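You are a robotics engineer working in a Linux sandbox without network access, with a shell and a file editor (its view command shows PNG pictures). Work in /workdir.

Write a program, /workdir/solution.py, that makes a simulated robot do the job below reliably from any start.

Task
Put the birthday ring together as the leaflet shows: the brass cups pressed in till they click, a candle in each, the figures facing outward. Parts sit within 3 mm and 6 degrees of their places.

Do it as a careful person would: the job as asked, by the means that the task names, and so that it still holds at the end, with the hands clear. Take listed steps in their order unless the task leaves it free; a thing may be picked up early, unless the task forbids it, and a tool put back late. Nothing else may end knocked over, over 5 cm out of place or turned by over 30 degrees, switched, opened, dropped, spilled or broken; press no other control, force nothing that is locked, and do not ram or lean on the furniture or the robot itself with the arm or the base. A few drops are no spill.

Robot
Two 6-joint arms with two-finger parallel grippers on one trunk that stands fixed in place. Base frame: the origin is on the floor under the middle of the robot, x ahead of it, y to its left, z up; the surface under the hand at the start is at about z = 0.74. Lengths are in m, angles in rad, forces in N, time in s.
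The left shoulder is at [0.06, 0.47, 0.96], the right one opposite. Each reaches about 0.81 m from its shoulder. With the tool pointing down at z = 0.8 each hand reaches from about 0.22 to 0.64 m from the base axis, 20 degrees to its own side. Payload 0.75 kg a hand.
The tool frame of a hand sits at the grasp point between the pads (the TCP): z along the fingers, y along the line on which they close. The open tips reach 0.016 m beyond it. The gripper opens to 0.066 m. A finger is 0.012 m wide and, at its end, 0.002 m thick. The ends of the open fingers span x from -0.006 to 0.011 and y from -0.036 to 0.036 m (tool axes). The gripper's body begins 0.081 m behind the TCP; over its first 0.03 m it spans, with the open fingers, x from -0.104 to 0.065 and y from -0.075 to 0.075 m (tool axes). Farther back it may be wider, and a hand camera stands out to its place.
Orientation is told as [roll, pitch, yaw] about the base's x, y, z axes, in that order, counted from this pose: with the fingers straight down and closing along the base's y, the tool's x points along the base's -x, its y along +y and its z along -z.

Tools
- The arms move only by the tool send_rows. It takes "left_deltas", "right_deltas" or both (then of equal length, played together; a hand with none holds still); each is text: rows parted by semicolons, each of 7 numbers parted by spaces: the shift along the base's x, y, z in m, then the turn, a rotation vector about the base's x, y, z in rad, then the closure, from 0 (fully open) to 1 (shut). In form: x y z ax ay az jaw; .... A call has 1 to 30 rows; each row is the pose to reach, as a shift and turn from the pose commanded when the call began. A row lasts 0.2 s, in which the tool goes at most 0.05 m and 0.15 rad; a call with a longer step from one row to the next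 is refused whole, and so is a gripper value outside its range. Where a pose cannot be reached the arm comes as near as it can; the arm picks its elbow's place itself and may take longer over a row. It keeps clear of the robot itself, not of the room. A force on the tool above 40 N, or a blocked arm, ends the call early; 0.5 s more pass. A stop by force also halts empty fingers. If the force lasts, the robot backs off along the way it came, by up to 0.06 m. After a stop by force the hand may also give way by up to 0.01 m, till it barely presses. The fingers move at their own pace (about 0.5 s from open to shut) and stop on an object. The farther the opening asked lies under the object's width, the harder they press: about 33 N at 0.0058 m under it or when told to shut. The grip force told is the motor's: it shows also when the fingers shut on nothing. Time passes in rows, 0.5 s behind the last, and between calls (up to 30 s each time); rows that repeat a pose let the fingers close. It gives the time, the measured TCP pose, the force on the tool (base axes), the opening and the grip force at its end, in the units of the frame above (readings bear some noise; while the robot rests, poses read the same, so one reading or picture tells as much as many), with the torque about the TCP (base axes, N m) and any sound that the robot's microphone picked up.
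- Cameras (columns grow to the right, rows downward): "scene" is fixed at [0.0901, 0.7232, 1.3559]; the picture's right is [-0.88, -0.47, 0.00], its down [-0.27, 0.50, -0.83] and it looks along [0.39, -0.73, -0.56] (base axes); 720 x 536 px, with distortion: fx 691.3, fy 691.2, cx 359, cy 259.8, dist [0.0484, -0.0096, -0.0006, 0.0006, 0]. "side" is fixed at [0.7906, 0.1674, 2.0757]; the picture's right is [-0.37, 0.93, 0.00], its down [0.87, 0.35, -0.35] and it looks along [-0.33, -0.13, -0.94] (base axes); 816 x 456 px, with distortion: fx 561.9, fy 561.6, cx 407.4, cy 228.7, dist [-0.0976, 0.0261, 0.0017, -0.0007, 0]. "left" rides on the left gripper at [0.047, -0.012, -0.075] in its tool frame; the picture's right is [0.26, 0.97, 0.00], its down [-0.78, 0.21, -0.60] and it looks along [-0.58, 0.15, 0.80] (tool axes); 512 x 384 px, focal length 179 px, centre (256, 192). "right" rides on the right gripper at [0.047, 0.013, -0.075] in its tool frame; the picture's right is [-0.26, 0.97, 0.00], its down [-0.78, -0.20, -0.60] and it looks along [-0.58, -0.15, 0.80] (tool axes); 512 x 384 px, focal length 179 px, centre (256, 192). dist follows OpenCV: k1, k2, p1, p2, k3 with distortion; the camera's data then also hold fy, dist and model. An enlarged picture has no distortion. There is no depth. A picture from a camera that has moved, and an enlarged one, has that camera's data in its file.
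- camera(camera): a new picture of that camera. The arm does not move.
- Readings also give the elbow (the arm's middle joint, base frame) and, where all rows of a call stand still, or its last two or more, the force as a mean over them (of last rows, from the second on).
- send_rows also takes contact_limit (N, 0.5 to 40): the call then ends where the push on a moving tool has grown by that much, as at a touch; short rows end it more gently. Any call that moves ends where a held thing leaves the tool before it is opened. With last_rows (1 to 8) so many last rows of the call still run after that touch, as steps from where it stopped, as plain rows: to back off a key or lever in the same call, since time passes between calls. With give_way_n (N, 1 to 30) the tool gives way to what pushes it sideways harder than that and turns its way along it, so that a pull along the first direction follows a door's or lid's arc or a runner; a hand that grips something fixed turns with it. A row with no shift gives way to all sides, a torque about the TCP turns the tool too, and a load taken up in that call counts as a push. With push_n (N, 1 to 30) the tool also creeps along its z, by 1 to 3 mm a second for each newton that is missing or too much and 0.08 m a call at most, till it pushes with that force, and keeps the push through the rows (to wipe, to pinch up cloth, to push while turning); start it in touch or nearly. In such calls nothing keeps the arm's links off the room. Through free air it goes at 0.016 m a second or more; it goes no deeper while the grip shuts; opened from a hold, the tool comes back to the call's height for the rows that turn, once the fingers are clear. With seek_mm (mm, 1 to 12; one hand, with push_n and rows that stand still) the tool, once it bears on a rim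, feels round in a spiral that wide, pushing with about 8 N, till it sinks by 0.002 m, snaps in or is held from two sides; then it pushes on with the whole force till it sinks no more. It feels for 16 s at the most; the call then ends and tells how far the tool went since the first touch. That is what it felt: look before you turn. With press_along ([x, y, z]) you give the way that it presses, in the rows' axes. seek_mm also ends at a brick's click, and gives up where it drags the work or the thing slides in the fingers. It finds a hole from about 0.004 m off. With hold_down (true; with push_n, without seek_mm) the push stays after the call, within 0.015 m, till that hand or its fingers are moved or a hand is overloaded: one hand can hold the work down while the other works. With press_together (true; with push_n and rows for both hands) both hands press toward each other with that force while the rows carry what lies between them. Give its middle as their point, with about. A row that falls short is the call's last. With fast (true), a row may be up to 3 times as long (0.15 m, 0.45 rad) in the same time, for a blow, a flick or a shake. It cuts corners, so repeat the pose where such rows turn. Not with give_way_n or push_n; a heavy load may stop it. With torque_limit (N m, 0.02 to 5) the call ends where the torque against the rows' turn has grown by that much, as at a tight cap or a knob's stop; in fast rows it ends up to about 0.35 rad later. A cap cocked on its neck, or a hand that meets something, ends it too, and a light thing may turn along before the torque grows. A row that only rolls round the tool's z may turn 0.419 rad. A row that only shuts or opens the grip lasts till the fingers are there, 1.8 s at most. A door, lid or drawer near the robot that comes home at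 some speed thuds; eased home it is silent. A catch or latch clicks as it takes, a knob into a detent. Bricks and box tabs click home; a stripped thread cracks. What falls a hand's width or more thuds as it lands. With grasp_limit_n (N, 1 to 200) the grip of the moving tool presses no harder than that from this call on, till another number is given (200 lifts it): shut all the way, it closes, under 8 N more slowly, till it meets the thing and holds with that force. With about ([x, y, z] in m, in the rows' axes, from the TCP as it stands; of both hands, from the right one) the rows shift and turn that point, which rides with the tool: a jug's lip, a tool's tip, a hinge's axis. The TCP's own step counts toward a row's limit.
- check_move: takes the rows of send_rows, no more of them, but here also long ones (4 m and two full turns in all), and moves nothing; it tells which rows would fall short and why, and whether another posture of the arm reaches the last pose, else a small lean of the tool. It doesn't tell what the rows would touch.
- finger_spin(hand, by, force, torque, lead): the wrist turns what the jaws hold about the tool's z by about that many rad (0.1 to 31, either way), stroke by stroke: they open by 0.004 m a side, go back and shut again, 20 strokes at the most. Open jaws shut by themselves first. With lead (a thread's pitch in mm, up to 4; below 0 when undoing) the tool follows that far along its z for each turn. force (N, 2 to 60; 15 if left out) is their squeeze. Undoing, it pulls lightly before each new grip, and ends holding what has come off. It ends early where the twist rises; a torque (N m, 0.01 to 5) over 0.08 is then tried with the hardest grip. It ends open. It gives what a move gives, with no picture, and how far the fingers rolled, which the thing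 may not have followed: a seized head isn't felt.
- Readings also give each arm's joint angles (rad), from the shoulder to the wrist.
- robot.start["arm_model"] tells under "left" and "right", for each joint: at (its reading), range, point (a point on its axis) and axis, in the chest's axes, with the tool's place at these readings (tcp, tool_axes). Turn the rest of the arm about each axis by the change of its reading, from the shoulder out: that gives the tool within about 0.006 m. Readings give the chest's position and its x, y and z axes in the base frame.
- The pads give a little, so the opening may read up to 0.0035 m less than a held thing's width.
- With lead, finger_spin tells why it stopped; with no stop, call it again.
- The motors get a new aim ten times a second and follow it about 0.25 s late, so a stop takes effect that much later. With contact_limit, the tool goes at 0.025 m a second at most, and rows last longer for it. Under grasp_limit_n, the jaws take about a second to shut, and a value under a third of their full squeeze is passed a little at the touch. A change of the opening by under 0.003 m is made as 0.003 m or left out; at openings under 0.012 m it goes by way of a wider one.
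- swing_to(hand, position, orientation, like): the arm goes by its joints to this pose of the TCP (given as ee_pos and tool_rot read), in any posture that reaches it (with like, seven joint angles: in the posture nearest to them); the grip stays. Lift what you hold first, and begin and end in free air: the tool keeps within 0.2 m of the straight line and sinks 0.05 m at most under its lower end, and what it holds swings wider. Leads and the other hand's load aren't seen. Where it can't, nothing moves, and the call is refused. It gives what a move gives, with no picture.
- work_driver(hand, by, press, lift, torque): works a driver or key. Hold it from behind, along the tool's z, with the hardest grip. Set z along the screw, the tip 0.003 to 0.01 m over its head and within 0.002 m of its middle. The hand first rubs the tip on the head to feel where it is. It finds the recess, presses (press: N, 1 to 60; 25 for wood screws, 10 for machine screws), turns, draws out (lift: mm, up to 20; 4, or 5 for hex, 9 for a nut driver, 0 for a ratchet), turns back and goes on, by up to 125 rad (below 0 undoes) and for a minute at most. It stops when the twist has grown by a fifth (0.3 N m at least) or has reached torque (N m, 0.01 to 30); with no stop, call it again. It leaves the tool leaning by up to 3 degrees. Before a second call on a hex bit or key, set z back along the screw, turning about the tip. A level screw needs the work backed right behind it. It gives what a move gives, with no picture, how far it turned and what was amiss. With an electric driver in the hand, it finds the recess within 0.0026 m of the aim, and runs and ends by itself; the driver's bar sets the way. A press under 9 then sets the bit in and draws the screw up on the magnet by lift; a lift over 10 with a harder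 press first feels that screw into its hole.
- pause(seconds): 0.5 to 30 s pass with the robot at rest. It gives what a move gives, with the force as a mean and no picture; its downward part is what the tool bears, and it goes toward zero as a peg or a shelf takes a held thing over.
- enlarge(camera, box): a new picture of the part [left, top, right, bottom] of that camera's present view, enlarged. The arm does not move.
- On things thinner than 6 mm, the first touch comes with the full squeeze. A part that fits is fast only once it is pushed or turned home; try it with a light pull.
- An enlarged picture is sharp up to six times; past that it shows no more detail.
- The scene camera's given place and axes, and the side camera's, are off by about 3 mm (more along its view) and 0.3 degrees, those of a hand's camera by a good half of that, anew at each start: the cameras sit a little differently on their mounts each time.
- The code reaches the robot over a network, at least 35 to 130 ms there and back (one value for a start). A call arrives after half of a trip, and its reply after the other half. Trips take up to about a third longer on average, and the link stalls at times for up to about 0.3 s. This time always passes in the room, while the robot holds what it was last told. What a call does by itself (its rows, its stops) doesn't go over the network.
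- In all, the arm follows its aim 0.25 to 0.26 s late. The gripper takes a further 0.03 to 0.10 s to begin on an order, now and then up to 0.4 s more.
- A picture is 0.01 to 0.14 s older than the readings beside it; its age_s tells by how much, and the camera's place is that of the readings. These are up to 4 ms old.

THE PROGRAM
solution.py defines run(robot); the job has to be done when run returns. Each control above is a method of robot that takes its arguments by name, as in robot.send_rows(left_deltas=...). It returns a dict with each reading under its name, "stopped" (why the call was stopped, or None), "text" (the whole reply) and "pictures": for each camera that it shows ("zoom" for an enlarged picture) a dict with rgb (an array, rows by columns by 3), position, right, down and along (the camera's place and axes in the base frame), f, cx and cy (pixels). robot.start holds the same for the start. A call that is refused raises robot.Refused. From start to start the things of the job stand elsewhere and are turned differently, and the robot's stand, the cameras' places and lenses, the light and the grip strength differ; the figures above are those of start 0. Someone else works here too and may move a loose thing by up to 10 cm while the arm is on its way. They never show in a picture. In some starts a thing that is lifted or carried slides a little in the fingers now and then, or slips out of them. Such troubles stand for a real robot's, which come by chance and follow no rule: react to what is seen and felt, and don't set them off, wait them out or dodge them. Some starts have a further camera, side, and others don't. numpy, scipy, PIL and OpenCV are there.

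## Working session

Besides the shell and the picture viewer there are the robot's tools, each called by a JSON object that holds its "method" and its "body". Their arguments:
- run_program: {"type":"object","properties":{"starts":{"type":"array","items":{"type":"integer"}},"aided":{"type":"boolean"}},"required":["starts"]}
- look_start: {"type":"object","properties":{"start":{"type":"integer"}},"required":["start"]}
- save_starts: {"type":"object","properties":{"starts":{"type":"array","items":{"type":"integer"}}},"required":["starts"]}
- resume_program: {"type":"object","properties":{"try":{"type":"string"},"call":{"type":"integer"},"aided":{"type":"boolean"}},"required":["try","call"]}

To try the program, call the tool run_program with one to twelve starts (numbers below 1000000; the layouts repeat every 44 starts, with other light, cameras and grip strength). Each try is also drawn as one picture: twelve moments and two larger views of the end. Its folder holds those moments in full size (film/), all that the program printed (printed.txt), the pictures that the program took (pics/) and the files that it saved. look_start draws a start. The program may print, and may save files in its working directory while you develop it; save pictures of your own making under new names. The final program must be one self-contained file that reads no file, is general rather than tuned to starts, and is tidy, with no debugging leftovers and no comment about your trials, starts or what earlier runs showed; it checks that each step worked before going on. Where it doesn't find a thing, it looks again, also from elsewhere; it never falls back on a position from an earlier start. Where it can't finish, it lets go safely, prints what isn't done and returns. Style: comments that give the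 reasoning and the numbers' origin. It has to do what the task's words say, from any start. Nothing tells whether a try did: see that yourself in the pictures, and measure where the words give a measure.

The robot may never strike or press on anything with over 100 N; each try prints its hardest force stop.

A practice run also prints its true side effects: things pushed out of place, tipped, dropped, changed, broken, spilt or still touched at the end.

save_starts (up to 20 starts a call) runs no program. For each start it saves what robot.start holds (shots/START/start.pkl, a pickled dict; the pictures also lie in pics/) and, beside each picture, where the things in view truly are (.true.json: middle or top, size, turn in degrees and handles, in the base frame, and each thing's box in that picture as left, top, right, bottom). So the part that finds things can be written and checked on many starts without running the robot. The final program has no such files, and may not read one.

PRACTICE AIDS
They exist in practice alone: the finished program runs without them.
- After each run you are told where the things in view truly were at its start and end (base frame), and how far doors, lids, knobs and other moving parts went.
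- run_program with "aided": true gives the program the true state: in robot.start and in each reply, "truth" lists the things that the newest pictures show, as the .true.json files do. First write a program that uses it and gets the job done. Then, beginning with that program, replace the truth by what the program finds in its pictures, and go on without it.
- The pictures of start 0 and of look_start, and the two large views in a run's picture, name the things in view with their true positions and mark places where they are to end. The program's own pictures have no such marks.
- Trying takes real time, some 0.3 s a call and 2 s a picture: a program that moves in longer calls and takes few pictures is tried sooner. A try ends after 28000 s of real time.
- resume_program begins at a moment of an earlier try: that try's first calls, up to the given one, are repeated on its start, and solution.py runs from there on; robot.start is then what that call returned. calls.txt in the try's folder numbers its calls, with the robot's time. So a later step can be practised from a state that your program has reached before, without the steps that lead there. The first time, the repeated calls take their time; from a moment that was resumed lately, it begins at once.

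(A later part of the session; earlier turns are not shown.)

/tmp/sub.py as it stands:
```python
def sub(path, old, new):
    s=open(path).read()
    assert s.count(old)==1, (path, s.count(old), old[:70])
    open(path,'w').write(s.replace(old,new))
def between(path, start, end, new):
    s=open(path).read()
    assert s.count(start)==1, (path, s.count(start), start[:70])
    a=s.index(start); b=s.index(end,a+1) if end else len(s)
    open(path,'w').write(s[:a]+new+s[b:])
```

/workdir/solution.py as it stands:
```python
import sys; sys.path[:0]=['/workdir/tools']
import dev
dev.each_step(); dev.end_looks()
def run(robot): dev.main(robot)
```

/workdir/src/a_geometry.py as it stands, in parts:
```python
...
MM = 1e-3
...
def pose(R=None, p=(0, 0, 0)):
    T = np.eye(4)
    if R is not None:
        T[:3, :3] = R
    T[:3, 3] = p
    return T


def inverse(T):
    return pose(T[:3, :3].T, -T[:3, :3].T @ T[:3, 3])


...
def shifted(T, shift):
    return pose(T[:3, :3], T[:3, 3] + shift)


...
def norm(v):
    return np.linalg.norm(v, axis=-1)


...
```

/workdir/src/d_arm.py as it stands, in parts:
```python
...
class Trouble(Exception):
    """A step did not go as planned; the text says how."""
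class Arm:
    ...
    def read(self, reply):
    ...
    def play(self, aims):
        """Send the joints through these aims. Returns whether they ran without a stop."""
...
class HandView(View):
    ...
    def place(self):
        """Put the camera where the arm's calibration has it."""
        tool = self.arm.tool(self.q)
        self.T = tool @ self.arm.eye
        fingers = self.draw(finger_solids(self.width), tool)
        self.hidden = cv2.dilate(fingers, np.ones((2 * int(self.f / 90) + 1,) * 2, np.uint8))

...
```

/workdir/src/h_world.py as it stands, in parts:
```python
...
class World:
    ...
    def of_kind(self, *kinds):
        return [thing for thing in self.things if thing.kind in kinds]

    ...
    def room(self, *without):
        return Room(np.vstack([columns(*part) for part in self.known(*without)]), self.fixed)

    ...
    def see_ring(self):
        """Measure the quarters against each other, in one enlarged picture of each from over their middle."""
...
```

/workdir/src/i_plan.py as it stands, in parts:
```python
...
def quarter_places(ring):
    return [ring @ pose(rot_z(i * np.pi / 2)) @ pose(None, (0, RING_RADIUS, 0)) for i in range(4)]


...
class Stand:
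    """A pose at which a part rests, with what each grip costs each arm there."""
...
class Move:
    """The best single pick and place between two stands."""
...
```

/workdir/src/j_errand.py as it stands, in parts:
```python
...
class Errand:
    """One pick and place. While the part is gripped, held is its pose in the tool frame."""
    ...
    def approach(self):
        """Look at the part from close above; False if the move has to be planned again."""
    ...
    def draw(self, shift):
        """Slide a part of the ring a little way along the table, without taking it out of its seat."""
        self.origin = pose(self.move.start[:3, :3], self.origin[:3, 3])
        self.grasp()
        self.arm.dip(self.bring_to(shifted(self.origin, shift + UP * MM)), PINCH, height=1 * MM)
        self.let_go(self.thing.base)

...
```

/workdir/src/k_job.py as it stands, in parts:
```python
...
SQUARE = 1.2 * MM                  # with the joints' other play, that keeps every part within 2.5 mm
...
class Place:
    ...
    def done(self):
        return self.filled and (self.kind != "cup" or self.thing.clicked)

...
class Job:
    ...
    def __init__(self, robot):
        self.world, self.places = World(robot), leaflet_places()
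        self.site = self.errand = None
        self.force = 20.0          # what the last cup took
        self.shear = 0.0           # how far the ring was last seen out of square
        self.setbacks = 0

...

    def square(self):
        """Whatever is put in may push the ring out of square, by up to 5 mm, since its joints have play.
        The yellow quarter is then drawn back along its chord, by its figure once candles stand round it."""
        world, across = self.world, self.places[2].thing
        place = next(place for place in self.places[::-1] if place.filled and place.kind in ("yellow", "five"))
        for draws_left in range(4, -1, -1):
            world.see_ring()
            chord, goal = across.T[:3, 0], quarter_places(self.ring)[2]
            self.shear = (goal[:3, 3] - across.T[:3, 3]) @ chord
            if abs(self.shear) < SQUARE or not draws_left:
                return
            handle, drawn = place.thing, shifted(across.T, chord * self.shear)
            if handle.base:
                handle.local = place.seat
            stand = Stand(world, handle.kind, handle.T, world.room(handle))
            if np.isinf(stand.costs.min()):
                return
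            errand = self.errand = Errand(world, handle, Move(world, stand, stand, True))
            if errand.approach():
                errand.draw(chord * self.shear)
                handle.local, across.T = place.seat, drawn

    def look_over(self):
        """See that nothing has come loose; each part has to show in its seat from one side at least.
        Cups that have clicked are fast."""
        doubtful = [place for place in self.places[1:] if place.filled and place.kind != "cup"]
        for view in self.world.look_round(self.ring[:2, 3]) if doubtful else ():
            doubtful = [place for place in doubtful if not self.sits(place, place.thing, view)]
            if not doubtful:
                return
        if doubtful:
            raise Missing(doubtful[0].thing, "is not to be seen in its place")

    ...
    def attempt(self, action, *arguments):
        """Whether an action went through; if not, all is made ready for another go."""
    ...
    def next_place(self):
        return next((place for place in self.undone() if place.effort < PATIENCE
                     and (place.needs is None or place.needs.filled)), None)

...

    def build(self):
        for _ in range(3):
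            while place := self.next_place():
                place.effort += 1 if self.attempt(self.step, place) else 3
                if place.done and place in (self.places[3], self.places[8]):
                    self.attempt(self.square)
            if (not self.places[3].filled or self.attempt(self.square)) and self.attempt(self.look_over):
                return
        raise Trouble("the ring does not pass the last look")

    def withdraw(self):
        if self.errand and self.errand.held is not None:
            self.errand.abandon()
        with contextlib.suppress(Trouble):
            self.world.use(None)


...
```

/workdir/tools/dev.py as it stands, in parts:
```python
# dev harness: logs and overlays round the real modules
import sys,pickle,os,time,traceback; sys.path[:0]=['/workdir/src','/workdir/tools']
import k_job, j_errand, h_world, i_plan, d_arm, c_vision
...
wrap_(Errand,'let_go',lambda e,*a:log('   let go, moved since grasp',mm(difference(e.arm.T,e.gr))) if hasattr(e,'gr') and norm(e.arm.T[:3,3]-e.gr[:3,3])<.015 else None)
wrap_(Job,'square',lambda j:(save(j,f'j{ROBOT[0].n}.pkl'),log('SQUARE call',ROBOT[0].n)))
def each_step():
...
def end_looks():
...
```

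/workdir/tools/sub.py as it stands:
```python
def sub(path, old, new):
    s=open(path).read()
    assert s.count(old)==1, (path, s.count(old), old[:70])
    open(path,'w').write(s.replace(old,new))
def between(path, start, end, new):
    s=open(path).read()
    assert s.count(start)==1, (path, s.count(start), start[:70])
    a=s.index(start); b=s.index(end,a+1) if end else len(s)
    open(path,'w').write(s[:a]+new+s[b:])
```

View /tmp/w/m.png

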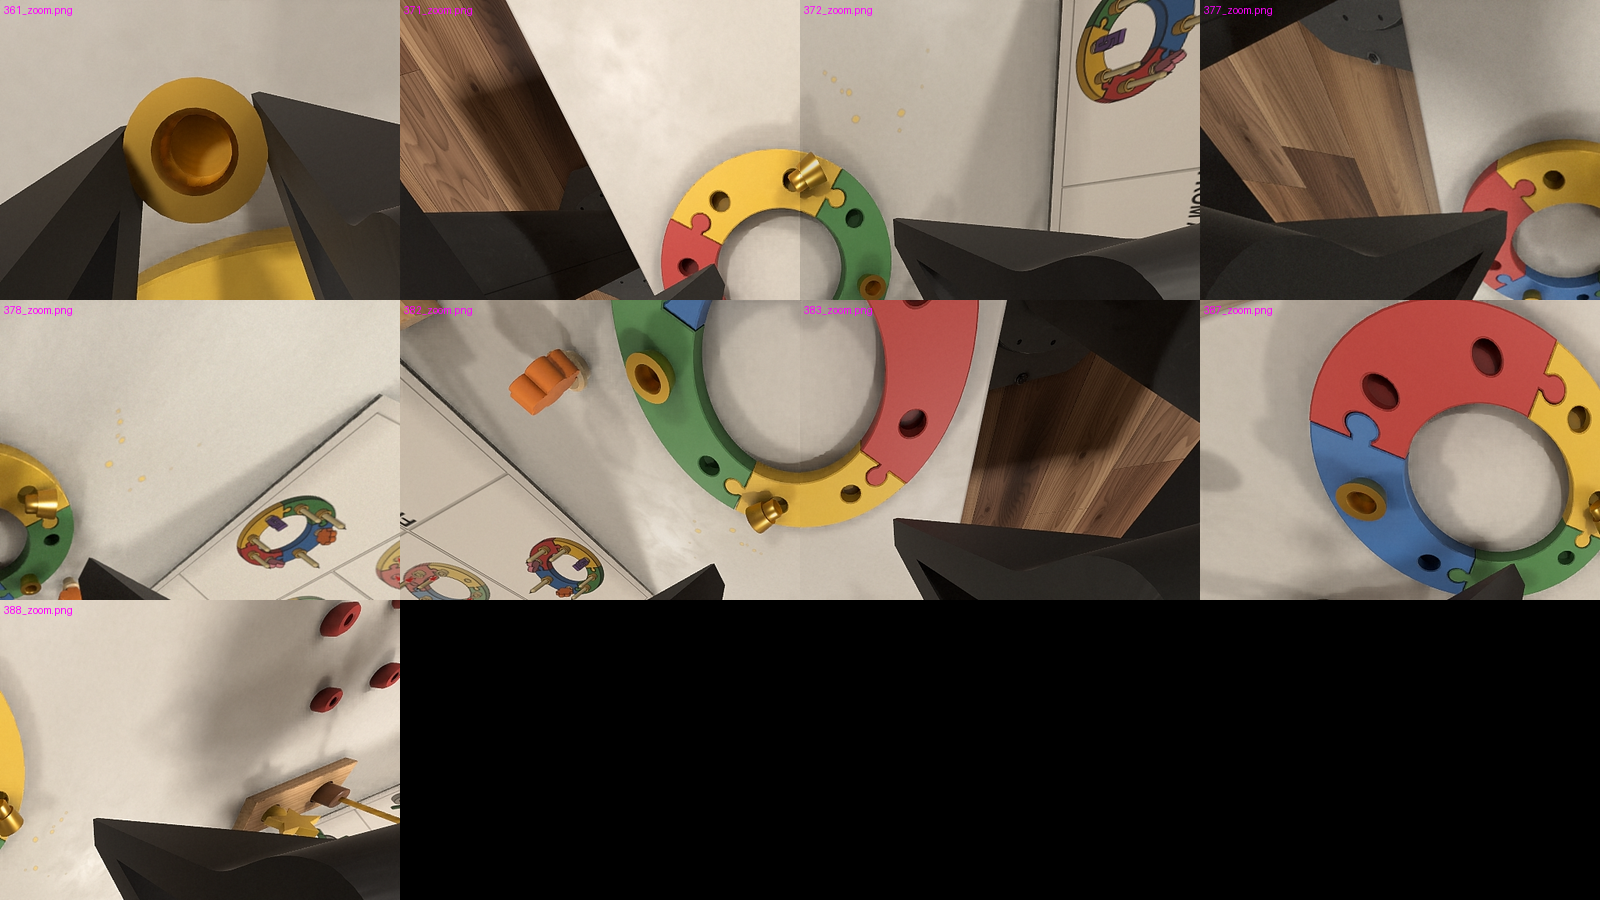

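```bash
cd /workdir && cat > /tmp/w/e2.py <<'EOF'
import sys; sys.path[:0]=['/workdir/tools']
from sub import sub, between
K='src/k_job.py'
sub('src/a_geometry.py','''    return pose(T[:3, :3].T, -T[:3, :3].T @ T[:3, 3])
''','''    # Transposing would do it, but lets rounding errors multiply where a pose is moved again and again.
    return np.linalg.inv(T)
''')
s=open(K).read(); a=s.index('    def square(self):'); b=s.index('    def look_over(self):')
s=s[:a]+'''    def square(self):
        """Whatever is put into the ring may push it out of square, by up to 5 mm, as its joints have play.
        The yellow quarter is then drawn back along its chord, by its figure once that is in."""
        if not self.places[3].filled:
            return
        world, across = self.world, self.places[2].thing
        handle = next((five for five in world.of_kind("five") if five.seated), across)
        for draws_left in range(4, -1, -1):
            world.see_ring()
            goal, local = quarter_places(self.ring)[2], handle.local
            self.shear = goal[:3, 0] * ((goal - across.T)[:3, 3] @ goal[:3, 0])
            if norm(self.shear) < SQUARE or not draws_left:
                return
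            stand = Stand(world, handle.kind, handle.T, world.room(handle))
            if np.isinf(stand.costs.min()):
                return
            errand = self.errand = Errand(world, handle, Move(world, stand, stand, True))
            if errand.approach():
                errand.draw(self.shear)
                handle.local = local
                across.T = shifted(across.T, self.shear)

'''+s[b:]
a=s.index('    def build(self):'); b=s.index('    def withdraw(self):')
s=s[:a]+'''    def build(self):
        """The ring is squared whenever one kind of part is done."""
        kind = None
        for _ in range(3):
            while place := self.next_place():
                if place.kind == kind:
                    place.effort += 1 if self.attempt(self.step, place) else 3
                else:
                    kind = place.kind
                    self.attempt(self.square)
            if self.attempt(self.square) and self.attempt(self.look_over):
                return
        raise Trouble("the ring does not pass the last look")

'''+s[b:]
s=s.replace("self.shear = 0.0           # how far","self.shear = np.zeros(3)   # how far")
s+='''    if norm(job.shear) > 2.5 * MM:
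        print(f"Not done: the ring lies {norm(job.shear) / MM:.0f} mm out of square.")
'''
open(K,'w').write(s)
EOF
python3 /tmp/w/e2.py && tail -12 src/k_job.py && sed -i "s/wrap_(Job,'square',lambda j:(save/wrap_(Job,'square',lambda j:j.places[3].filled and (save/" tools/dev.py && printf "import sys; sys.path[:0]=['/workdir/tools']\nimport dev\ndev.end_looks()\ndef run(robot): dev.main(robot)\n" > solution.py && cd /tmp/w && python3 -c "
import sys; sys.path[:0]=['/workdir/tools']
import dev; dev.end_looks(); print('ok')"
```

```text
def run(robot):
    job = Job(robot)
    try:
        job.prepare()
        job.build()
    except (Trouble, robot.Refused) as trouble:
        print(f"Giving up, since {trouble}.")
    job.withdraw()
    for place in job.undone():
        print(f"Not done: {place}{', which has not clicked' * place.filled}.")
    if norm(job.shear) > 2.5 * MM:
        print(f"Not done: the ring lies {norm(job.shear) / MM:.0f} mm out of square.")
ok
```

{"method": "run_program", "body": {"starts": [4,13,14,0]}}

```text
start 4: the program ran to its end; ended at 1066 s after 720 calls; force stops 0; side effects: none; picture: runs/054_start4/film.png
truly, at the start (base frame, m): ring quarter middle [0.568, -0.118, 0.749], turned 86.0 degrees; ring quarter middle [0.463, 0.205, 0.749], turned -173.0 degrees; ring quarter middle [0.31, 0.024, 0.749], turned -99.0 degrees; ring quarter middle [0.503, 0.055, 0.749], turned 155.0 degrees; birthday candle middle [0.575, -0.254, 0.785], turned 180.0 degrees; birthday candle middle [0.575, -0.293, 0.785], turned 180.0 degrees; birthday candle middle [0.575, -0.332, 0.785], turned 180.0 degrees; birthday candle middle [0.575, -0.371, 0.785], turned 180.0 degrees; birthday candle middle [0.575, -0.41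, 0.785], turned 180.0 degrees; heart figure middle [0.512, -0.411, 0.764], turned 19.0 degrees; flower figure middle [0.457, -0.09, 0.768], turned -27.0 degrees; five figure middle [0.524, -0.361, 0.771], turned 95.0 degrees; brass candle cup middle [0.289, -0.133, 0.752], turned -4.0 degrees; brass candle cup middle [0.363, -0.189, 0.752], turned 135.0 degrees; brass candle cup middle [0.355, -0.286, 0.752], turned 19.0 degrees; brass candle cup middle [0.487, -0.188, 0.752], turned 144.0 degrees
truly, at the end (base frame, m): ring quarter middle [0.395, -0.073, 0.749], turned -146.0 degrees; ring quarter middle [0.415, 0.029, 0.749], turned -57.0 degrees; ring quarter middle [0.313, 0.05, 0.749], turned 34.0 degrees; ring quarter middle [0.293, -0.052, 0.749], turned 123.0 degrees; birthday candle middle [0.37, -0.093, 0.798], turned 146.0 degrees; birthday candle middle [0.435, 0.004, 0.798], turned -64.0 degrees; birthday candle middle [0.4, 0.057, 0.798], turned -75.0 degrees; birthday candle middle [0.286, 0.035, 0.798], turned -68.0 degrees; birthday candle middle [0.273, -0.027, 0.798], turned -121.0 degrees; heart figure middle [0.308, -0.08, 0.771], turned 146.0 degrees; flower figure middle [0.423, -0.058, 0.775], turned 56.0 degrees; five figure middle [0.338, 0.07, 0.778], turned -169.0 degrees; brass candle cup middle [0.37, -0.093, 0.761], turned -12.0 degrees; brass candle cup middle [0.286, 0.035, 0.761], turned 178.0 degrees; brass candle cup middle [0.273, -0.027, 0.761], turned 64.0 degrees; brass candle cup middle [0.4, 0.057, 0.761], turned -108.0 degrees
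undone 0

start 13: the program ran to its end; ended at 1333 s after 897 calls; force stops 0; side effects: none; picture: runs/054_start13/film.png
truly, at the start (base frame, m): ring quarter middle [0.579, 0.114, 0.749], turned 104.0 degrees; ring quarter middle [0.445, 0.025, 0.749], turned 125.0 degrees; ring quarter middle [0.36, 0.299, 0.749], turned -92.0 degrees; ring quarter middle [0.5, 0.348, 0.749], turned -95.0 degrees; birthday candle middle [0.605, -0.118, 0.785], turned 177.0 degrees; birthday candle middle [0.603, -0.157, 0.785], turned 177.0 degrees; birthday candle middle [0.602, -0.196, 0.785], turned 177.0 degrees; birthday candle middle [0.6, -0.235, 0.785], turned 177.0 degrees; birthday candle middle [0.598, -0.274, 0.785], turned 177.0 degrees; heart figure middle [0.376, -0.265, 0.764], turned -151.0 degrees; flower figure middle [0.444, -0.234, 0.768], turned 112.0 degrees; five figure middle [0.382, -0.19, 0.771], turned 74.0 degrees; brass candle cup middle [0.434, -0.294, 0.752], turned -131.0 degrees; brass candle cup middle [0.453, -0.084, 0.752], turned -174.0 degrees; brass candle cup middle [0.33, 0.038, 0.752], turned -81.0 degrees; brass candle cup middle [0.384, -0.1, 0.752], turned -110.0 degrees
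truly, at the end (base frame, m): ring quarter middle [0.339, 0.039, 0.749], turned 91.0 degrees; ring quarter middle [0.415, -0.033, 0.749], turned -179.0 degrees; ring quarter middle [0.487, 0.041, 0.749], turned -89.0 degrees; ring quarter middle [0.412, 0.114, 0.749], turned 1.0 degrees; birthday candle middle [0.336, 0.071, 0.798], turned -114.0 degrees; birthday candle middle [0.383, -0.036, 0.798], turned -127.0 degrees; birthday candle middle [0.446, -0.035, 0.798], turned 126.0 degrees; birthday candle middle [0.489, 0.073, 0.798], turned -99.0 degrees; birthday candle middle [0.443, 0.116, 0.798], turned -86.0 degrees; heart figure middle [0.38, 0.116, 0.771], turned 23.0 degrees; flower figure middle [0.337, 0.008, 0.775], turned 114.0 degrees; five figure middle [0.49, 0.01, 0.778], turned 70.0 degrees; brass candle cup middle [0.489, 0.073, 0.761], turned 117.0 degrees; brass candle cup middle [0.383, -0.036, 0.761], turned 145.0 degrees; brass candle cup middle [0.446, -0.035, 0.761], turned -178.0 degrees; brass candle cup middle [0.336, 0.071, 0.761], turned 62.0 degrees
undone 0

start 14: the program ran to its end; ended at 2753 s after 1668 calls; force stops 0; side effects: none; picture: runs/054_start14/film.png
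truly, at the start (base frame, m): ring quarter middle [0.561, 0.022, 0.749], turned -3.0 degrees; ring quarter middle [0.586, 0.234, 0.749], turned 102.0 degrees; ring quarter middle [0.36, 0.163, 0.749], turned -121.0 degrees; ring quarter middle [0.485, 0.254, 0.749], turned -86.0 degrees; birthday candle middle [0.585, -0.115, 0.785], turned -168.0 degrees; birthday candle middle [0.593, -0.153, 0.785], turned -168.0 degrees; birthday candle middle [0.601, -0.191, 0.785], turned -168.0 degrees; birthday candle middle [0.61, -0.23, 0.785], turned -168.0 degrees; birthday candle middle [0.618, -0.268, 0.785], turned -168.0 degrees; heart figure middle [0.335, -0.087, 0.764], turned 87.0 degrees; flower figure middle [0.444, -0.038, 0.768], turned -165.0 degrees; five figure middle [0.434, -0.225, 0.771], turned -43.0 degrees; brass candle cup middle [0.459, -0.284, 0.752], turned -75.0 degrees; brass candle cup middle [0.391, -0.312, 0.752], turned -17.0 degrees; brass candle cup middle [0.563, 0.117, 0.752], turned -138.0 degrees; brass candle cup middle [0.34, -0.216, 0.752], turned 168.0 degrees
truly, at the end (base frame, m): ring quarter middle [0.366, -0.002, 0.749], turned 28.0 degrees; ring quarter middle [0.336, -0.102, 0.749], turned 118.0 degrees; ring quarter middle [0.436, -0.132, 0.749], turned -152.0 degrees; ring quarter middle [0.466, -0.032, 0.749], turned -62.0 degrees; birthday candle middle [0.393, 0.015, 0.798], turned -45.0 degrees; birthday candle middle [0.319, -0.075, 0.798], turned 16.0 degrees; birthday candle middle [0.348, -0.131, 0.798], turned -101.0 degrees; birthday candle middle [0.465, -0.12, 0.798], turned -38.0 degrees; birthday candle middle [0.618, -0.268, 0.785], turned -168.0 degrees; heart figure middle [0.453, -0.004, 0.771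], turned 140.0 degrees; flower figure middle [0.337, -0.015, 0.775], turned 50.0 degrees; five figure middle [0.409, -0.149, 0.778], turned 7.0 degrees; brass candle cup middle [0.465, -0.12, 0.761], turned -113.0 degrees; brass candle cup middle [0.348, -0.131, 0.761], turned 45.0 degrees; brass candle cup middle [0.393, 0.015, 0.761], turned -114.0 degrees; brass candle cup middle [0.319, -0.075, 0.761], turned 162.0 degrees
undone 2

start 0: the program ran to its end; ended at 1418 s after 951 calls; force stops 0; side effects: none; picture: runs/054_start0/film.png
truly, at the start (base frame, m): ring quarter middle [0.537, 0.026, 0.749], turned -174.0 degrees; ring quarter middle [0.508, 0.255, 0.749], turned -63.0 degrees; ring quarter middle [0.338, -0.029, 0.749], turned 105.0 degrees; ring quarter middle [0.32, 0.249, 0.749], turned 37.0 degrees; birthday candle middle [0.562, -0.109, 0.785], turned 180.0 degrees; birthday candle middle [0.562, -0.148, 0.785], turned 180.0 degrees; birthday candle middle [0.562, -0.187, 0.785], turned 180.0 degrees; birthday candle middle [0.562, -0.226, 0.785], turned 180.0 degrees; birthday candle middle [0.562, -0.265, 0.785], turned 180.0 degrees; heart figure middle [0.348, -0.146, 0.764], turned 26.0 degrees; flower figure middle [0.517, -0.357, 0.768], turned 3.0 degrees; five figure middle [0.476, -0.051, 0.771], turned -64.0 degrees; brass candle cup middle [0.44, 0.129, 0.752], turned 69.0 degrees; brass candle cup middle [0.364, 0.139, 0.752], turned -6.0 degrees; brass candle cup middle [0.271, -0.258, 0.752], turned 144.0 degrees; brass candle cup middle [0.371, -0.336, 0.752], turned -170.0 degrees
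truly, at the end (base frame, m): ring quarter middle [0.357, -0.078, 0.749], turned 178.0 degrees; ring quarter middle [0.434, -0.007, 0.749], turned -92.0 degrees; ring quarter middle [0.363, 0.07, 0.749], turned -2.0 degrees; ring quarter middle [0.287, -0.001, 0.749], turned 88.0 degrees; birthday candle middle [0.326, -0.079, 0.798], turned 128.0 degrees; birthday candle middle [0.436, -0.039, 0.798], turned 140.0 degrees; birthday candle middle [0.438, 0.024, 0.798], turned -131.0 degrees; birthday candle middle [0.332, 0.074, 0.798], turned 157.0 degrees; birthday candle middle [0.286, 0.031, 0.798], turned -128.0 degrees; heart figure middle [0.283, -0.032, 0.771], turned 110.0 degrees; flower figure middle [0.389, -0.082, 0.775], turned 20.0 degrees; five figure middle [0.395, 0.071, 0.778], turned 158.0 degrees; brass candle cup middle [0.436, -0.039, 0.761], turned -45.0 degrees; brass candle cup middle [0.438, 0.024, 0.761], turned -25.0 degrees; brass candle cup middle [0.326, -0.079, 0.761], turned 161.0 degrees; brass candle cup middle [0.286, 0.031, 0.761], turned -125.0 degrees
undone 0
```

```bash
cd /workdir && for s in 4 13 0 14; do echo == $s; sed -n '/SQUARE/,$p' runs/054_start$s/log.txt | awk '/^SQUARE/{q=1} /^STEP/{q=0} /PRINT|END RING|^END/{print; next} q&&/RING|DRAW|SQUARE|let go|dip|pick /' | cut -c1-130 | head -48; done
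```

```text
== 4
SQUARE call 183
  RING call 190 worst 2.6 yellow dx   2.6 dy  -0.0 yaw -0.10 skew -1.37
  pick yellow left lean 0 w 44.0 final True  [313.3  57.1] -> [313.3  57.1] elbow 1.50 1.50 
  DRAW yellow [-2.3 -1.4 -0. ]
   dip 4 calls [ 0.2  0.1 -1.1  6.6  1.2  3.1] F [-10.0, 12.5, 6.5]
   let go, moved since grasp [-2.4 -0.9  0.3 11.2  4.1  1.2]
  RING call 208 worst 1.0 yellow dx  -0.7 dy   0.7 yaw  0.10 skew  0.20
PRINT Looking again, since the cup is not where it was.
SQUARE call 421
  RING call 428 worst 2.4 yellow dx   2.3 dy   0.2 yaw  0.10 skew -1.41
  pick yellow left lean 8 w 44.0 final True  [312.4  52.3] -> [312.4  52.3] elbow 1.47 1.47 
  DRAW yellow [-1.9 -1.2 -0. ]
   dip 2 calls [-0.2  0.8 -1.3  2.  -0.2 -1.4] F [2.2, -4.6, 6.3]
   let go, moved since grasp [-2.6  0.3  0.3  4.9  3.1 -0.9]
  RING call 446 worst 0.9 yellow dx   0.5 dy   0.6 yaw -0.18 skew -0.23
PRINT Looking again, since the candle cannot be made out in the fingers.
SQUARE call 591
  RING call 597 worst 1.0 yellow dx   0.6 dy   0.3 yaw  0.59 skew -0.46
SQUARE call 622
  RING call 628 worst 0.7 yellow dx  -0.1 dy   0.3 yaw  0.09 skew  0.26
SQUARE call 650
  RING call 656 worst 0.8 yellow dx   0.3 dy  -0.1 yaw  0.51 skew -0.37
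SQUARE call 682
  RING call 688 worst 1.5 yellow dx   0.2 dy   1.2 yaw  0.34 skew -0.38
  END RING worst 1.0 yellow dx   0.7 dy   0.4 yaw  0.03 skew -0.36
  END RING worst 1.1 yellow dx   0.4 dy   0.7 yaw  0.40 skew -0.17
  END RING worst 3.0 yellow dx   1.2 dy   1.7 yaw  0.08 skew -0.33
END 720 t 1065.9 cpu 66 []
== 13
SQUARE call 171
  RING call 177 worst 1.4 yellow dx  -1.3 dy   0.4 yaw  0.34 skew  0.21
  pick yellow left lean -24 w 44.0 final True  [485.7  41.1] -> [485.7  41.1] elbow 1.08 1.08 
  DRAW yellow [-0.  -1.3  0. ]
   dip 4 calls [-0.6  0.4 -2.   9.2  2.5  3.4] F [-16.8, 14.7, 7.7]
   let go, moved since grasp [-2.7  0.3 -0.1 10.6  7.7  0.3]
  RING call 196 worst 2.0 yellow dx  -0.3 dy  -0.5 yaw  0.53 skew  0.16
SQUARE call 427
  RING call 433 worst 1.2 yellow dx  -0.3 dy   0.1 yaw  0.16 skew -0.15
SQUARE call 550
  RING call 557 worst 3.9 yellow dx  -3.7 dy   1.0 yaw -0.05 skew  1.78
  pick yellow left lean 0 w 44.0 final True  [490.   42.9] -> [490.   42.9] elbow 0.90 0.90 
  DRAW yellow [ 0.  -3.7  0. ]
   dip 7 calls [-0.9  0.2 -0.9 -0.5 -0.8 -3.1] F [-22.4, 19.7, 8.7]
   let go, moved since grasp [-0.1 -3.2  0.1  3.8 -0.6  5. ]
  RING call 586 worst 1.2 yellow dx   0.8 dy   0.6 yaw  0.38 skew -0.81
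SQUARE call 615
  RING call 622 worst 2.5 yellow dx   2.5 dy   0.1 yaw -0.21 skew -1.22
  pick five left lean -20 w 25.0 final True  [486.3   7.2] -> [486.3   7.2] elbow 0.93 0.93 
  DRAW five [-0.1  2.5  0. ]
   dip 6 calls [ 0.  -0.4 -1.1 -4.1 -0.8 -4.1] F [3.2, -4.4, 7.1]
   let go, moved since grasp [ 0.3  3.  -0.  -5.6 -0.8 -3.8]
  RING call 645 worst 1.3 yellow dx   1.1 dy   0.3 yaw  0.10 skew -1.05
SQUARE call 668
  RING call 675 worst 1.5 yellow dx   1.4 dy  -0.3 yaw -0.01 skew -0.77
SQUARE call 718
  RING call 724 worst 1.0 yellow dx   0.1 dy   0.2 yaw  0.71 skew -0.42
PRINT Looking again, since the five is not to be seen in its place.
SQUARE call 849
  RING call 856 worst 1.7 yellow dx   1.1 dy   0.0 yaw  0.60 skew -0.65
SQUARE call 865
  RING call 871 worst 1.1 yellow dx   0.6 dy   0.7 yaw  0.30 skew -0.55
  END RING worst 1.0 yellow dx   0.5 dy   0.7 yaw  0.45 skew -0.52
  END RING worst 1.8 yellow dx   1.3 dy   1.0 yaw -0.18 skew -0.74
  END RING worst 1.3 yellow dx   0.7 dy   0.7 yaw  0.61 skew -0.38
END 897 t 1333.1 cpu 73 []
== 0
SQUARE call 219
  RING call 225 worst 1.5 yellow dx  -1.2 dy   0.8 yaw  0.29 skew  0.36
  pick yellow left lean 0 w 44.0 final True  [355.4  78. ] -> [355.4  78. ] elbow 1.37 1.37 
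  DRAW yellow [ 1.2  0.  -0. ]
   dip 4 calls [-0.5 -0.5 -1.   5.9  2.2 -9.1] F [-1.5, 3.7, 5.4]
   let go, moved since grasp [  0.6  -0.7   0.4   6.1   2.5 -11.8]
  RING call 243 worst 2.4 yellow dx  -2.3 dy   0.6 yaw  0.47 skew  0.61
  pick yellow left lean 16 w 44.0 final True  [355.5  77.5] -> [355.5  77.5] elbow 1.05 1.05 
  DRAW yellow [ 2.3  0.  -0. ]
   dip 2 calls [-0.1  0.  -1.5  1.4  0.3 -2.3] F [1.9, -3.2, 7.7]
   let go, moved since grasp [ 2.2 -0.2  0.   0.4  1.  -3.8]
  RING call 259 worst 0.9 yellow dx   0.4 dy   0.7 yaw  0.05 skew -0.22
SQUARE call 486
  RING call 493 worst 1.0 yellow dx   0.5 dy   0.3 yaw  0.12 skew -0.63
SQUARE call 628
  RING call 635 worst 2.7 yellow dx  -2.6 dy   0.9 yaw  0.23 skew  0.97
  pick yellow left lean -8 w 44.0 final True  [361.2  78.2] -> [361.2  78.2] elbow 1.21 1.21 
  DRAW yellow [ 2.6 -0.1  0. ]
   dip 2 calls [-0.2 -0.5 -1.2 -0.3  0.1  0.1] F [-5.3, 7.2, 6.0]
   let go, moved since grasp [ 0.9  0.3  0.   2.8 -1.1  3.6]
  RING call 654 worst 0.7 yellow dx   0.0 dy   0.6 yaw  0.04 skew -0.42
SQUARE call 679
  RING call 686 worst 1.2 yellow dx  -1.0 dy   0.6 yaw  0.51 skew -0.23
SQUARE call 708
  RING call 714 worst 1.5 yellow dx  -0.9 dy   1.1 yaw  0.30 skew  0.18
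SQUARE call 737
  RING call 743 worst 2.1 yellow dx  -1.7 dy   1.0 yaw  0.90 skew -0.08
  pick five left lean 0 w 12.0 final True  [394.2  70.9] -> [394.2  70.9] elbow 1.25 1.25 
  DRAW five [ 1.7 -0.1  0. ]
   dip 5 calls [ 0.8 -0.4 -1.4 -0.2 -1.7  3.1] F [1.6, -2.0, 5.2]
   let go, moved since grasp [  3.2   0.1   1.4  -0.9 -10.7  -2.2]
  RING call 768 worst 2.7 yellow dx   2.5 dy   0.8 yaw  0.14 skew -1.35
PRINT Looking again, since the five is not to be seen in its place.
SQUARE call 888
  RING call 895 worst 2.3 yellow dx   2.2 dy   0.4 yaw  0.32 skew -1.25
  pick yellow left lean 0 w 44.0 final True  [365.8  76.6] -> [365.8  76.6] elbow 1.34 1.34 
  DRAW yellow [-2.2  0.1  0. ]
   dip 2 calls [-0.1  0.1 -1.4 -1.1  1.3  0.2] F [-8.4, 9.7, 4.0]
   let go, moved since grasp [-2.3  0.1 -0.  -0.1 -0.  -0.1]
  RING call 914 worst 1.0 yellow dx  -0.1 dy   0.4 yaw -0.12 skew -0.23
SQUARE call 920
  RING call 926 worst 1.2 yellow dx   0.0 dy   0.5 yaw -0.05 skew -0.26
  END RING worst 1.3 yellow dx   0.2 dy   0.5 yaw -0.04 skew -0.30
  END RING worst 1.7 yellow dx   0.3 dy   1.6 yaw  0.20 skew -0.24
  END RING worst 1.3 yellow dx  -0.4 dy   1.0 yaw  0.17 skew -0.09
END 951 t 1418.2 cpu 79 []
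== 14
SQUARE call 310
  RING call 317 worst 0.8 yellow dx  -0.1 dy   0.3 yaw -0.01 skew -0.11
PRINT Looking again, since the cup does not sit right.
PRINT Looking again, since the cup is not where it was.
PRINT Looking again, since the cup is not where it was.
PRINT Looking again, since no hand can bring the cup to its place.
PRINT Looking again, since the cup is not where it was.
PRINT Looking again, since no hand can bring the cup to its place.
PRINT Looking again, since the cup is not where it was.
PRINT Looking again, since no hand can bring the cup to its place.
PRINT Looking again, since the cup is not where it was.
PRINT Looking again, since the cup is not where it was.
SQUARE call 1184
  RING call 1190 worst 1.7 yellow dx   1.6 dy   0.2 yaw -0.31 skew -0.63
  pick yellow right lean 0 w 44.0 final True  [ 442.2 -134.1] -> [ 442.2 -134.1] elbow 1.32 1.32 
  DRAW yellow [ 1.4  0.8 -0. ]
   dip 4 calls [-0.2  0.1 -1.3 -2.7  2.9  3.5] F [-13.0, -12.4, 6.0]
   let go, moved since grasp [ 1.1  1.1 -0.  -5.4  4.7  4.6]
  RING call 1210 worst 0.9 yellow dx  -0.8 dy   0.1 yaw  0.08 skew  0.09
SQUARE call 1311
  RING call 1317 worst 2.5 yellow dx  -2.1 dy   1.0 yaw -0.37 skew  1.06
  pick yellow right lean -16 w 44.0 final True  [ 447.2 -133.5] -> [ 447.2 -133.5] elbow 1.61 1.61 
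  DRAW yellow [-1.8 -1.   0. ]
   dip 4 calls [ 0.6 -0.3 -1.1  0.  -0.1 -3.2] F [-0.9, -1.9, 6.9]
   let go, moved since grasp [-1.7 -1.9  0.1 -1.1 -5.5  0.6]
  RING call 1337 worst 2.0 yellow dx  -1.7 dy   0.7 yaw -0.24 skew  0.96
  pick yellow right lean -16 w 44.0 final True  [ 446. -134.] -> [ 446. -134.] elbow 1.61 1.61 
  DRAW yellow [-1.5 -0.9  0. ]
   dip 3 calls [ 0.3 -0.3 -1.2  0.3  0.  -6.7] F [1.7, 1.3, 6.7]
   let go, moved since grasp [-1.  -0.9  0.3 -2.3  3.4 -1.9]
  RING call 1356 worst 1.4 yellow dx   1.0 dy   0.4 yaw -0.58 skew -0.12
SQUARE call 1387
  RING call 1393 worst 1.8 yellow dx   1.6 dy   0.3 yaw -0.78 skew -0.29
  pick five right lean 0 w 12.0 final True  [ 413.7 -145.4] -> [ 413.7 -145.4] elbow 1.48 1.48 
  DRAW five [ 1.3  0.8 -0. ]
   dip 3 calls [-0.2  0.1 -1.2  2.1  2.   7.7] F [1.2, 1.5, 4.8]
   let go, moved since grasp [1.  1.  0.  0.2 4.8 8.3]
  RING call 1410 worst 1.1 yellow dx   0.3 dy  -0.2 yaw -0.62 skew  0.06
SQUARE call 1434
  RING call 1441 worst 1.1 yellow dx   0.0 dy  -0.3 yaw -0.67 skew  0.14
SQUARE call 1465
  RING call 1471 worst 3.8 yellow dx  -3.5 dy   1.1 yaw -0.31 skew  2.04
PRINT Looking again, since the five is not to be seen in its place.
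SQUARE call 1595
  RING call 1602 worst 3.7 yellow dx  -3.4 dy   1.1 yaw -0.38 skew  1.94
  pick yellow right lean -8 w 44.0 final True  [ 445.5 -137.4] -> [ 445.5 -137.4] elbow 1.48 1.48 
  DRAW yellow [-3.  -1.6  0. ]
   dip 4 calls [-0.1  0.4 -1.7 -7.   5.7  1.5] F [-13.5, -12.1, 6.8]
```

```bash
cd /workdir; awk '/does not sit right/{print NR}' runs/054_start14/log.txt; n=$(awk '/does not sit right/{print NR; exit}' runs/054_start14/log.txt); sed -n "$((n-22)),$((n+75))p" runs/054_start14/log.txt | grep -vE "find (blue|green|red|five|flower|heart|candle|yellow)" | cut -c1-190
```

```text
205
STEP call 451 t 650 a cup in the yellow quarter ring [402.1 -62.6] 30
   fit o76 yellow 0.99/187 [ 0.7 -0.7  0.   0.1  0.4 -1.8]
   dip 3 calls [-1.2  0.2 -3.3 -4.8  4.6 -0.5] F [-12.0, -10.7, 4.1]
    >> 458 send_rows heard: snap
   press 32.0 clicked True [-0.2 -0.3 -1.3 -3.3  3.7  1.2]
STEP call 459 t 662 a cup in the red quarter ring [402.8 -63.2] 30
  pick cup right lean 32 w 25.0 final True  [ 432.8 -368.1] -> [484.5 -54.2] elbow 1.78 1.18 LYING
   fit o77 cup 0.68/157 [ -0.3   1.2   0.  -22.6  -5.3 -50.8]
   fit o78 cup 0.63/113 [ 0.2 -0.3 -0.6 -0.8 -0.5 -1.7]
     refit o79 cup 0.68/107 [ -0.3   2.1   4.5 143.7  27.2  -2.4]
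     refit o80 cup 0.74/109 [ -1.    5.8   2.4 121.8  23.8  -0.2]
     refit o81 cup 0.85/124 [  -0.2    3.8   -7.1 -273.4  -56.2  -13.8]
  picked w 22.9 held off [  1.8  -0.5   7.5   9.4 279.3   4.9]
   fit o82 red 0.96/136 [-0.9  0.9  0.  -0.   0.   2.2]
   fit o83 cup 0.72/127 [-0.2  0.6 -0.1 18.8  3.6  0.1]
   dip 7 calls [-0.6 -0.4 -3.5 -5.   4.4 -3.3] F [-8.3, -8.0, 3.0]
   sink 2 calls, to seat 5.5 went [ 1.   0.2 -4.   5.3 -2.1 -0.2] F [-13.2, -11.7, 10.9]
   fit o84 red 0.99/153 [0.3 1.7 0.  0.1 0.  7.7] cup 0.24/120 [-0.2 -0.7 -0.3  7.3  3.8  1.1]
     refit o85 red 0.94/172 [ 0.6  0.8 -0.   0.1 -0.   7.4] cup 0.40/121 [ 3.5 -5.1  0.6  5.6 13.3  0.2]
   fit o86 red 0.96/193 [-0.1  1.2 -0.  -0.  -0.   2.7] cup 0.26/110 [ 1.1 -0.   0.5  6.5 18.7  0. ]
   fit o87 red 0.94/89 [-0.3  1.1 -0.  -0.1 -0.   4.5] cup 0.25/116 [  0.    0.2   0.5   1.3 -15.7  -1. ]
     refit o88 red 0.80/91 [ 1.  -1.2 -0.   0.2 -0.  -4.1] cup 0.32/114 [  3.9  -4.5   1.3  29.1 -13.1  -1.2]
PRINT Looking again, since the cup does not sit right.
GIVE UP holds False w 65.9
FIND AGAIN cup call 496
   find cup 3 [84 44 0.684,-0.150 L] [63 29 0.682,0.061 L] [59 6 0.392,-0.167 L]
   find cup 6 [51 62 0.492,-0.058 L] [81 31 0.672,-0.123 L] [63 29 0.682,0.061 L] [54 9 0.391,-0.167 L]
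   find cup 18 [94 69 0.558,-0.497 L] [97 58 0.667,-0.502 L] [99 56 0.604,0.398 L] [99 49 0.628,0.421 L] [66 63 0.556,-0.484 L] [75 47 0.694,0.080 L]
   find cup 36 [93 63 0.558,-0.497 L] [97 57 0.656,-0.513 L] [100 47 0.604,0.398 L] [65 66 0.567,-0.515 L] [90 43 0.713,0.043 L] [85 43 0.645,-0.494]
SURVEY five 0.437,-0.225 y137; flower 0.336,-0.278 y135; heart 0.335,0.065 y44; cup 0.645,-0.494; candle 0.590,-0.114; candle 0.613,-0.230; candle 0.621,-0.268; candle 0.605,-0.191; candle 0
STEP call 650 t 995 a cup in the red quarter ring [402.  -62.4] 30
  pick cup right lean 16 w 25.0 final True  [ 645.1 -493.6] -> [483.7 -53.1] elbow 1.15 1.13 
   fit o89 cup 0.02/123 [-0.4 -0.4  0.   0.  -0.  -0. ]
     refit o90 cup 0.10/126 [ 4.9 -2.   0.  -0.  -0.  -0. ]
PRINT Looking again, since the cup is not where it was.
GIVE UP holds False w 38.9
FIND AGAIN cup call 656
   find cup 3 [85 54 0.657,-0.512 L] [68 29 0.555,-0.502 L] [57 24 0.639,-0.511 L]
   find cup 6 [86 54 0.658,-0.514 L] [66 34 0.554,-0.503 L]
   find cup 18 [96 74 0.668,-0.519 L] [92 56 0.554,-0.490] [99 51 0.604,0.397 L] [74 65 0.559,-0.501 L] [99 41 0.618,0.414] [87 43 0.697,0.067 L]
   find cup 36 [93 65 0.558,-0.498 L] [97 57 0.667,-0.502 L] [100 48 0.603,0.398 L] [100 41 0.603,0.405 L] [95 43 0.623,0.424 L] [80 41 0.699,0.086 L]
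SURVEY five 0.437,-0.224 y137; flower 0.337,-0.278 y137; heart 0.335,0.065 y44; cup 0.667,-0.502 LYING; candle 0.597,-0.153; candle 0.590,-0.115; candle 0.620,-0.268; candle 0.612,-0.230; ca
STEP call 807 t 1290 a cup in the red quarter ring [402.9 -62.3] 30
  pick cup right lean 40 w 25.0 final True  [ 667.2 -501.6] -> [484.6 -52.6] elbow 1.50 1.23 LYING
   fit o91 cup 0.40/173 [  1.8  -1.6  -0.5   0.6  -1.2 -43.2]
     refit o92 cup 0.47/173 [  2.1  -2.   -0.8  -1.6   4.9 -22.9]
PRINT Looking again, since the cup is not where it was.
GIVE UP holds False w 38.9
FIND AGAIN cup call 813
   find cup 3 [84 50 0.659,-0.513 L] [68 38 0.558,-0.507 L] [52 21 0.639,-0.511]
   find cup 6 [84 59 0.657,-0.513 L] [66 36 0.556,-0.498 L]
STEP call 840 t 1372 a cup in the red quarter ring [402.9 -62.3] 30
PRINT Looking again, since no hand can bring the cup to its place.
   find cup 18 [96 70 0.666,-0.520 L] [99 57 0.604,0.397 L] [87 60 0.650,-0.498 L] [90 53 0.566,-0.490 L] [90 51 0.703,0.037 L] [99 46 0.601,0.411 L]
SURVEY five 0.437,-0.224 y139; flower 0.337,-0.278 y135; heart 0.335,0.065 y44; cup 0.666,-0.520 LYING; candle 0.612,-0.230; candle 0.620,-0.268; candle 0.604,-0.192; candle 0.597,-0.153; ca
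STEP call 903 t 1476 a cup in the red quarter ring [402.3 -62.4] 30
  pick cup right lean 40 w 25.0 final True  [ 666.4 -519.7] -> [484.  -53.1] elbow 1.41 1.24 LYING
   fit o93 cup 0.38/176 [ -0.1  -0.7   0.4   1.2   4.2 -46.7]
```

```bash
cd /workdir && for s in 13 0; do n=$(awk '/five is not to be seen/{print NR; exit}' runs/054_start$s/log.txt); echo == $s; sed -n "$((n-30)),$((n+40))p" runs/054_start$s/log.txt | grep -E "five|LOOK|STEP|SURVEY" | cut -c1-190; done; sed -n '/SQUARE call 615/,/RING call 645/p' runs/054_start13/log.txt | cut -c1-200
```

```text
== 13
LOOK OVER call 724
   fit o129 yellow 0.83/174 [-0.1 -0.3  0.   0.2 -0.  -0.3] five 0.00/0 [0. 0. 0. 0. 0. 0.]
   fit o132 yellow 0.65/97 [ 0.1 -0.6 -0.   0.   0.  -6. ] five 0.00/0 [0. 0. 0. 0. 0. 0.]
   fit o133 yellow 0.88/175 [ 0.  -0.2 -0.  -0.  -0.1 -6.9] five 0.00/4 [0. 0. 0. 0. 0. 0.]
   fit o134 yellow 0.73/92 [ 0.3  0.3 -0.   0.  -0.   0.7] five 0.00/0 [0. 0. 0. 0. 0. 0.]
   fit o135 yellow 0.73/123 [-0.8 -0.3  0.   0.  -0.  -2.1] five 0.00/24 [0. 0. 0. 0. 0. 0.]
   fit o136 yellow 0.76/131 [-0.3  0.2  0.   0.   0.  -2.4] five 0.00/22 [0. 0. 0. 0. 0. 0.]
PRINT Looking again, since the five is not to be seen in its place.
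FIND AGAIN five call 754
   find five 3
   find five 6
   find five 18 [84 97 0.487,0.010]
SURVEY five 0.487,0.010 y70
STEP call 856 t 1280 a five in the yellow quarter ring [409.3  39.8] 91
   fit o138 five 0.67/142 [-2.7  0.2 -0.  -0.1 -0.1 -8.4]
   fit o139 five 0.50/145 [-1.9 -0.2 -0.   0.3 -0.1 11.1]
   fit o140 yellow 1.00/219 [ 0.3  0.4 -0.  -0.  -0.  -6.8] five 0.94/104 [ -0.6  -0.7  -0.   -0.1   0.1 -15.7]
  misfit a five in the yellow quarter 0.5 mm 0.7 deg
LOOK OVER call 871
   fit o149 yellow 0.90/108 [-0.   0.1  0.   0.  -0.   0.1] five 0.98/54 [-0.2 -0.1 -0.3 -9.5  8.3  8. ]
  misfit a five in the yellow quarter 0.4 mm 0.5 deg
== 0
LOOK OVER call 768
   fit o140 yellow 0.82/123 [-0.5  0.6 -0.  -0.  -0.1  3.4] five 0.00/19 [0. 0. 0. 0. 0. 0.]
   fit o143 yellow 0.76/92 [ 0.8  0.4 -0.  -0.  -0.   5.4] five 0.00/0 [0. 0. 0. 0. 0. 0.]
   fit o144 yellow 0.82/222 [ 0.2  1.1 -0.   0.  -0.   9.9] five 0.00/0 [0. 0. 0. 0. 0. 0.]
   fit o145 yellow 0.71/143 [-0.1  0.1  0.   0.   0.   5.4] five 0.00/0 [0. 0. 0. 0. 0. 0.]
   fit o146 yellow 0.92/192 [ 0.3  0.  -0.   0.   0.   6.9] five 0.14/14 [ 0.2  0.1 -0.  -0.  -0.   0.2]
     refit o147 yellow 0.93/191 [ 1.4 -1.5  0.   0.  -0.   1.4] five 0.36/14 [ 2.4 -4.  -0.  -0.   0.  -0.1]
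   fit o148 yellow 0.88/175 [ 0.5 -0.3 -0.  -0.  -0.2  4.3] five 0.00/17 [0. 0. 0. 0. 0. 0.]
PRINT Looking again, since the five is not to be seen in its place.
FIND AGAIN five call 796
   find five 3
   find five 6
   find five 18 [83 81 0.399,0.070]
SURVEY five 0.399,0.070 y-14
STEP call 914 t 1372 a five in the yellow quarter ring [360.8  -4.9] 178
   fit o152 five 0.63/148 [ -2.4   0.7  -0.    0.    0.2 -82.9]
   fit o153 five 0.82/147 [  -2.9    0.8   -0.    -0.1   -0.5 -114.5]
   fit o154 yellow 0.95/286 [ 1.1  0.4  0.  -0.   0.1  1.1] five 0.99/113 [  -2.7    0.2   -0.    -0.4   -0.2 -141.4]
  misfit a five in the yellow quarter 0.6 mm 2.9 deg
LOOK OVER call 926
SQUARE call 615
   fit o103 blue 0.97/488 [ 0.5  0.9 -0.  -0.2  0.1  6.8] green 0.98/506 [-0.   0.6 -0.   0.2  0.1 -2.9] yellow 0.95/353 [ 0.   0.3 -0.  -0.3 -0.1  3.9] red 0.89/551 [ 0.   1.   0.1  0.3  0.2 -8. ]
  RING call 622 worst 2.5 yellow dx   2.5 dy   0.1 yaw -0.21 skew -1.22
  pick five left lean -20 w 25.0 final True  [486.3   7.2] -> [486.3   7.2] elbow 0.93 0.93 
   fit o104 five 0.97/136 [-1.2  0.7 -1.8 -5.4 16.5  9.5]
  DRAW five [-0.1  2.5  0. ]
   dip 6 calls [ 0.  -0.4 -1.1 -4.1 -0.8 -4.1] F [3.2, -4.4, 7.1]
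   let go, moved since grasp [ 0.3  3.  -0.  -5.6 -0.8 -3.8]
   fit o105 blue 0.98/506 [-0.4 -0.  -0.  -0.1 -0.2 -1.8] green 0.97/563 [ 0.4  0.6  0.   0.2 -0.1  5.1] yellow 0.86/396 [-0.1 -1.5 -0.   0.4 -0.1  3.6] red 0.99/473 [-0.1 -0.1  0.   0.1  0.5  2.9]
  RING call 645 worst 1.3 yellow dx   1.1 dy   0.3 yaw  0.10 skew -1.05
```

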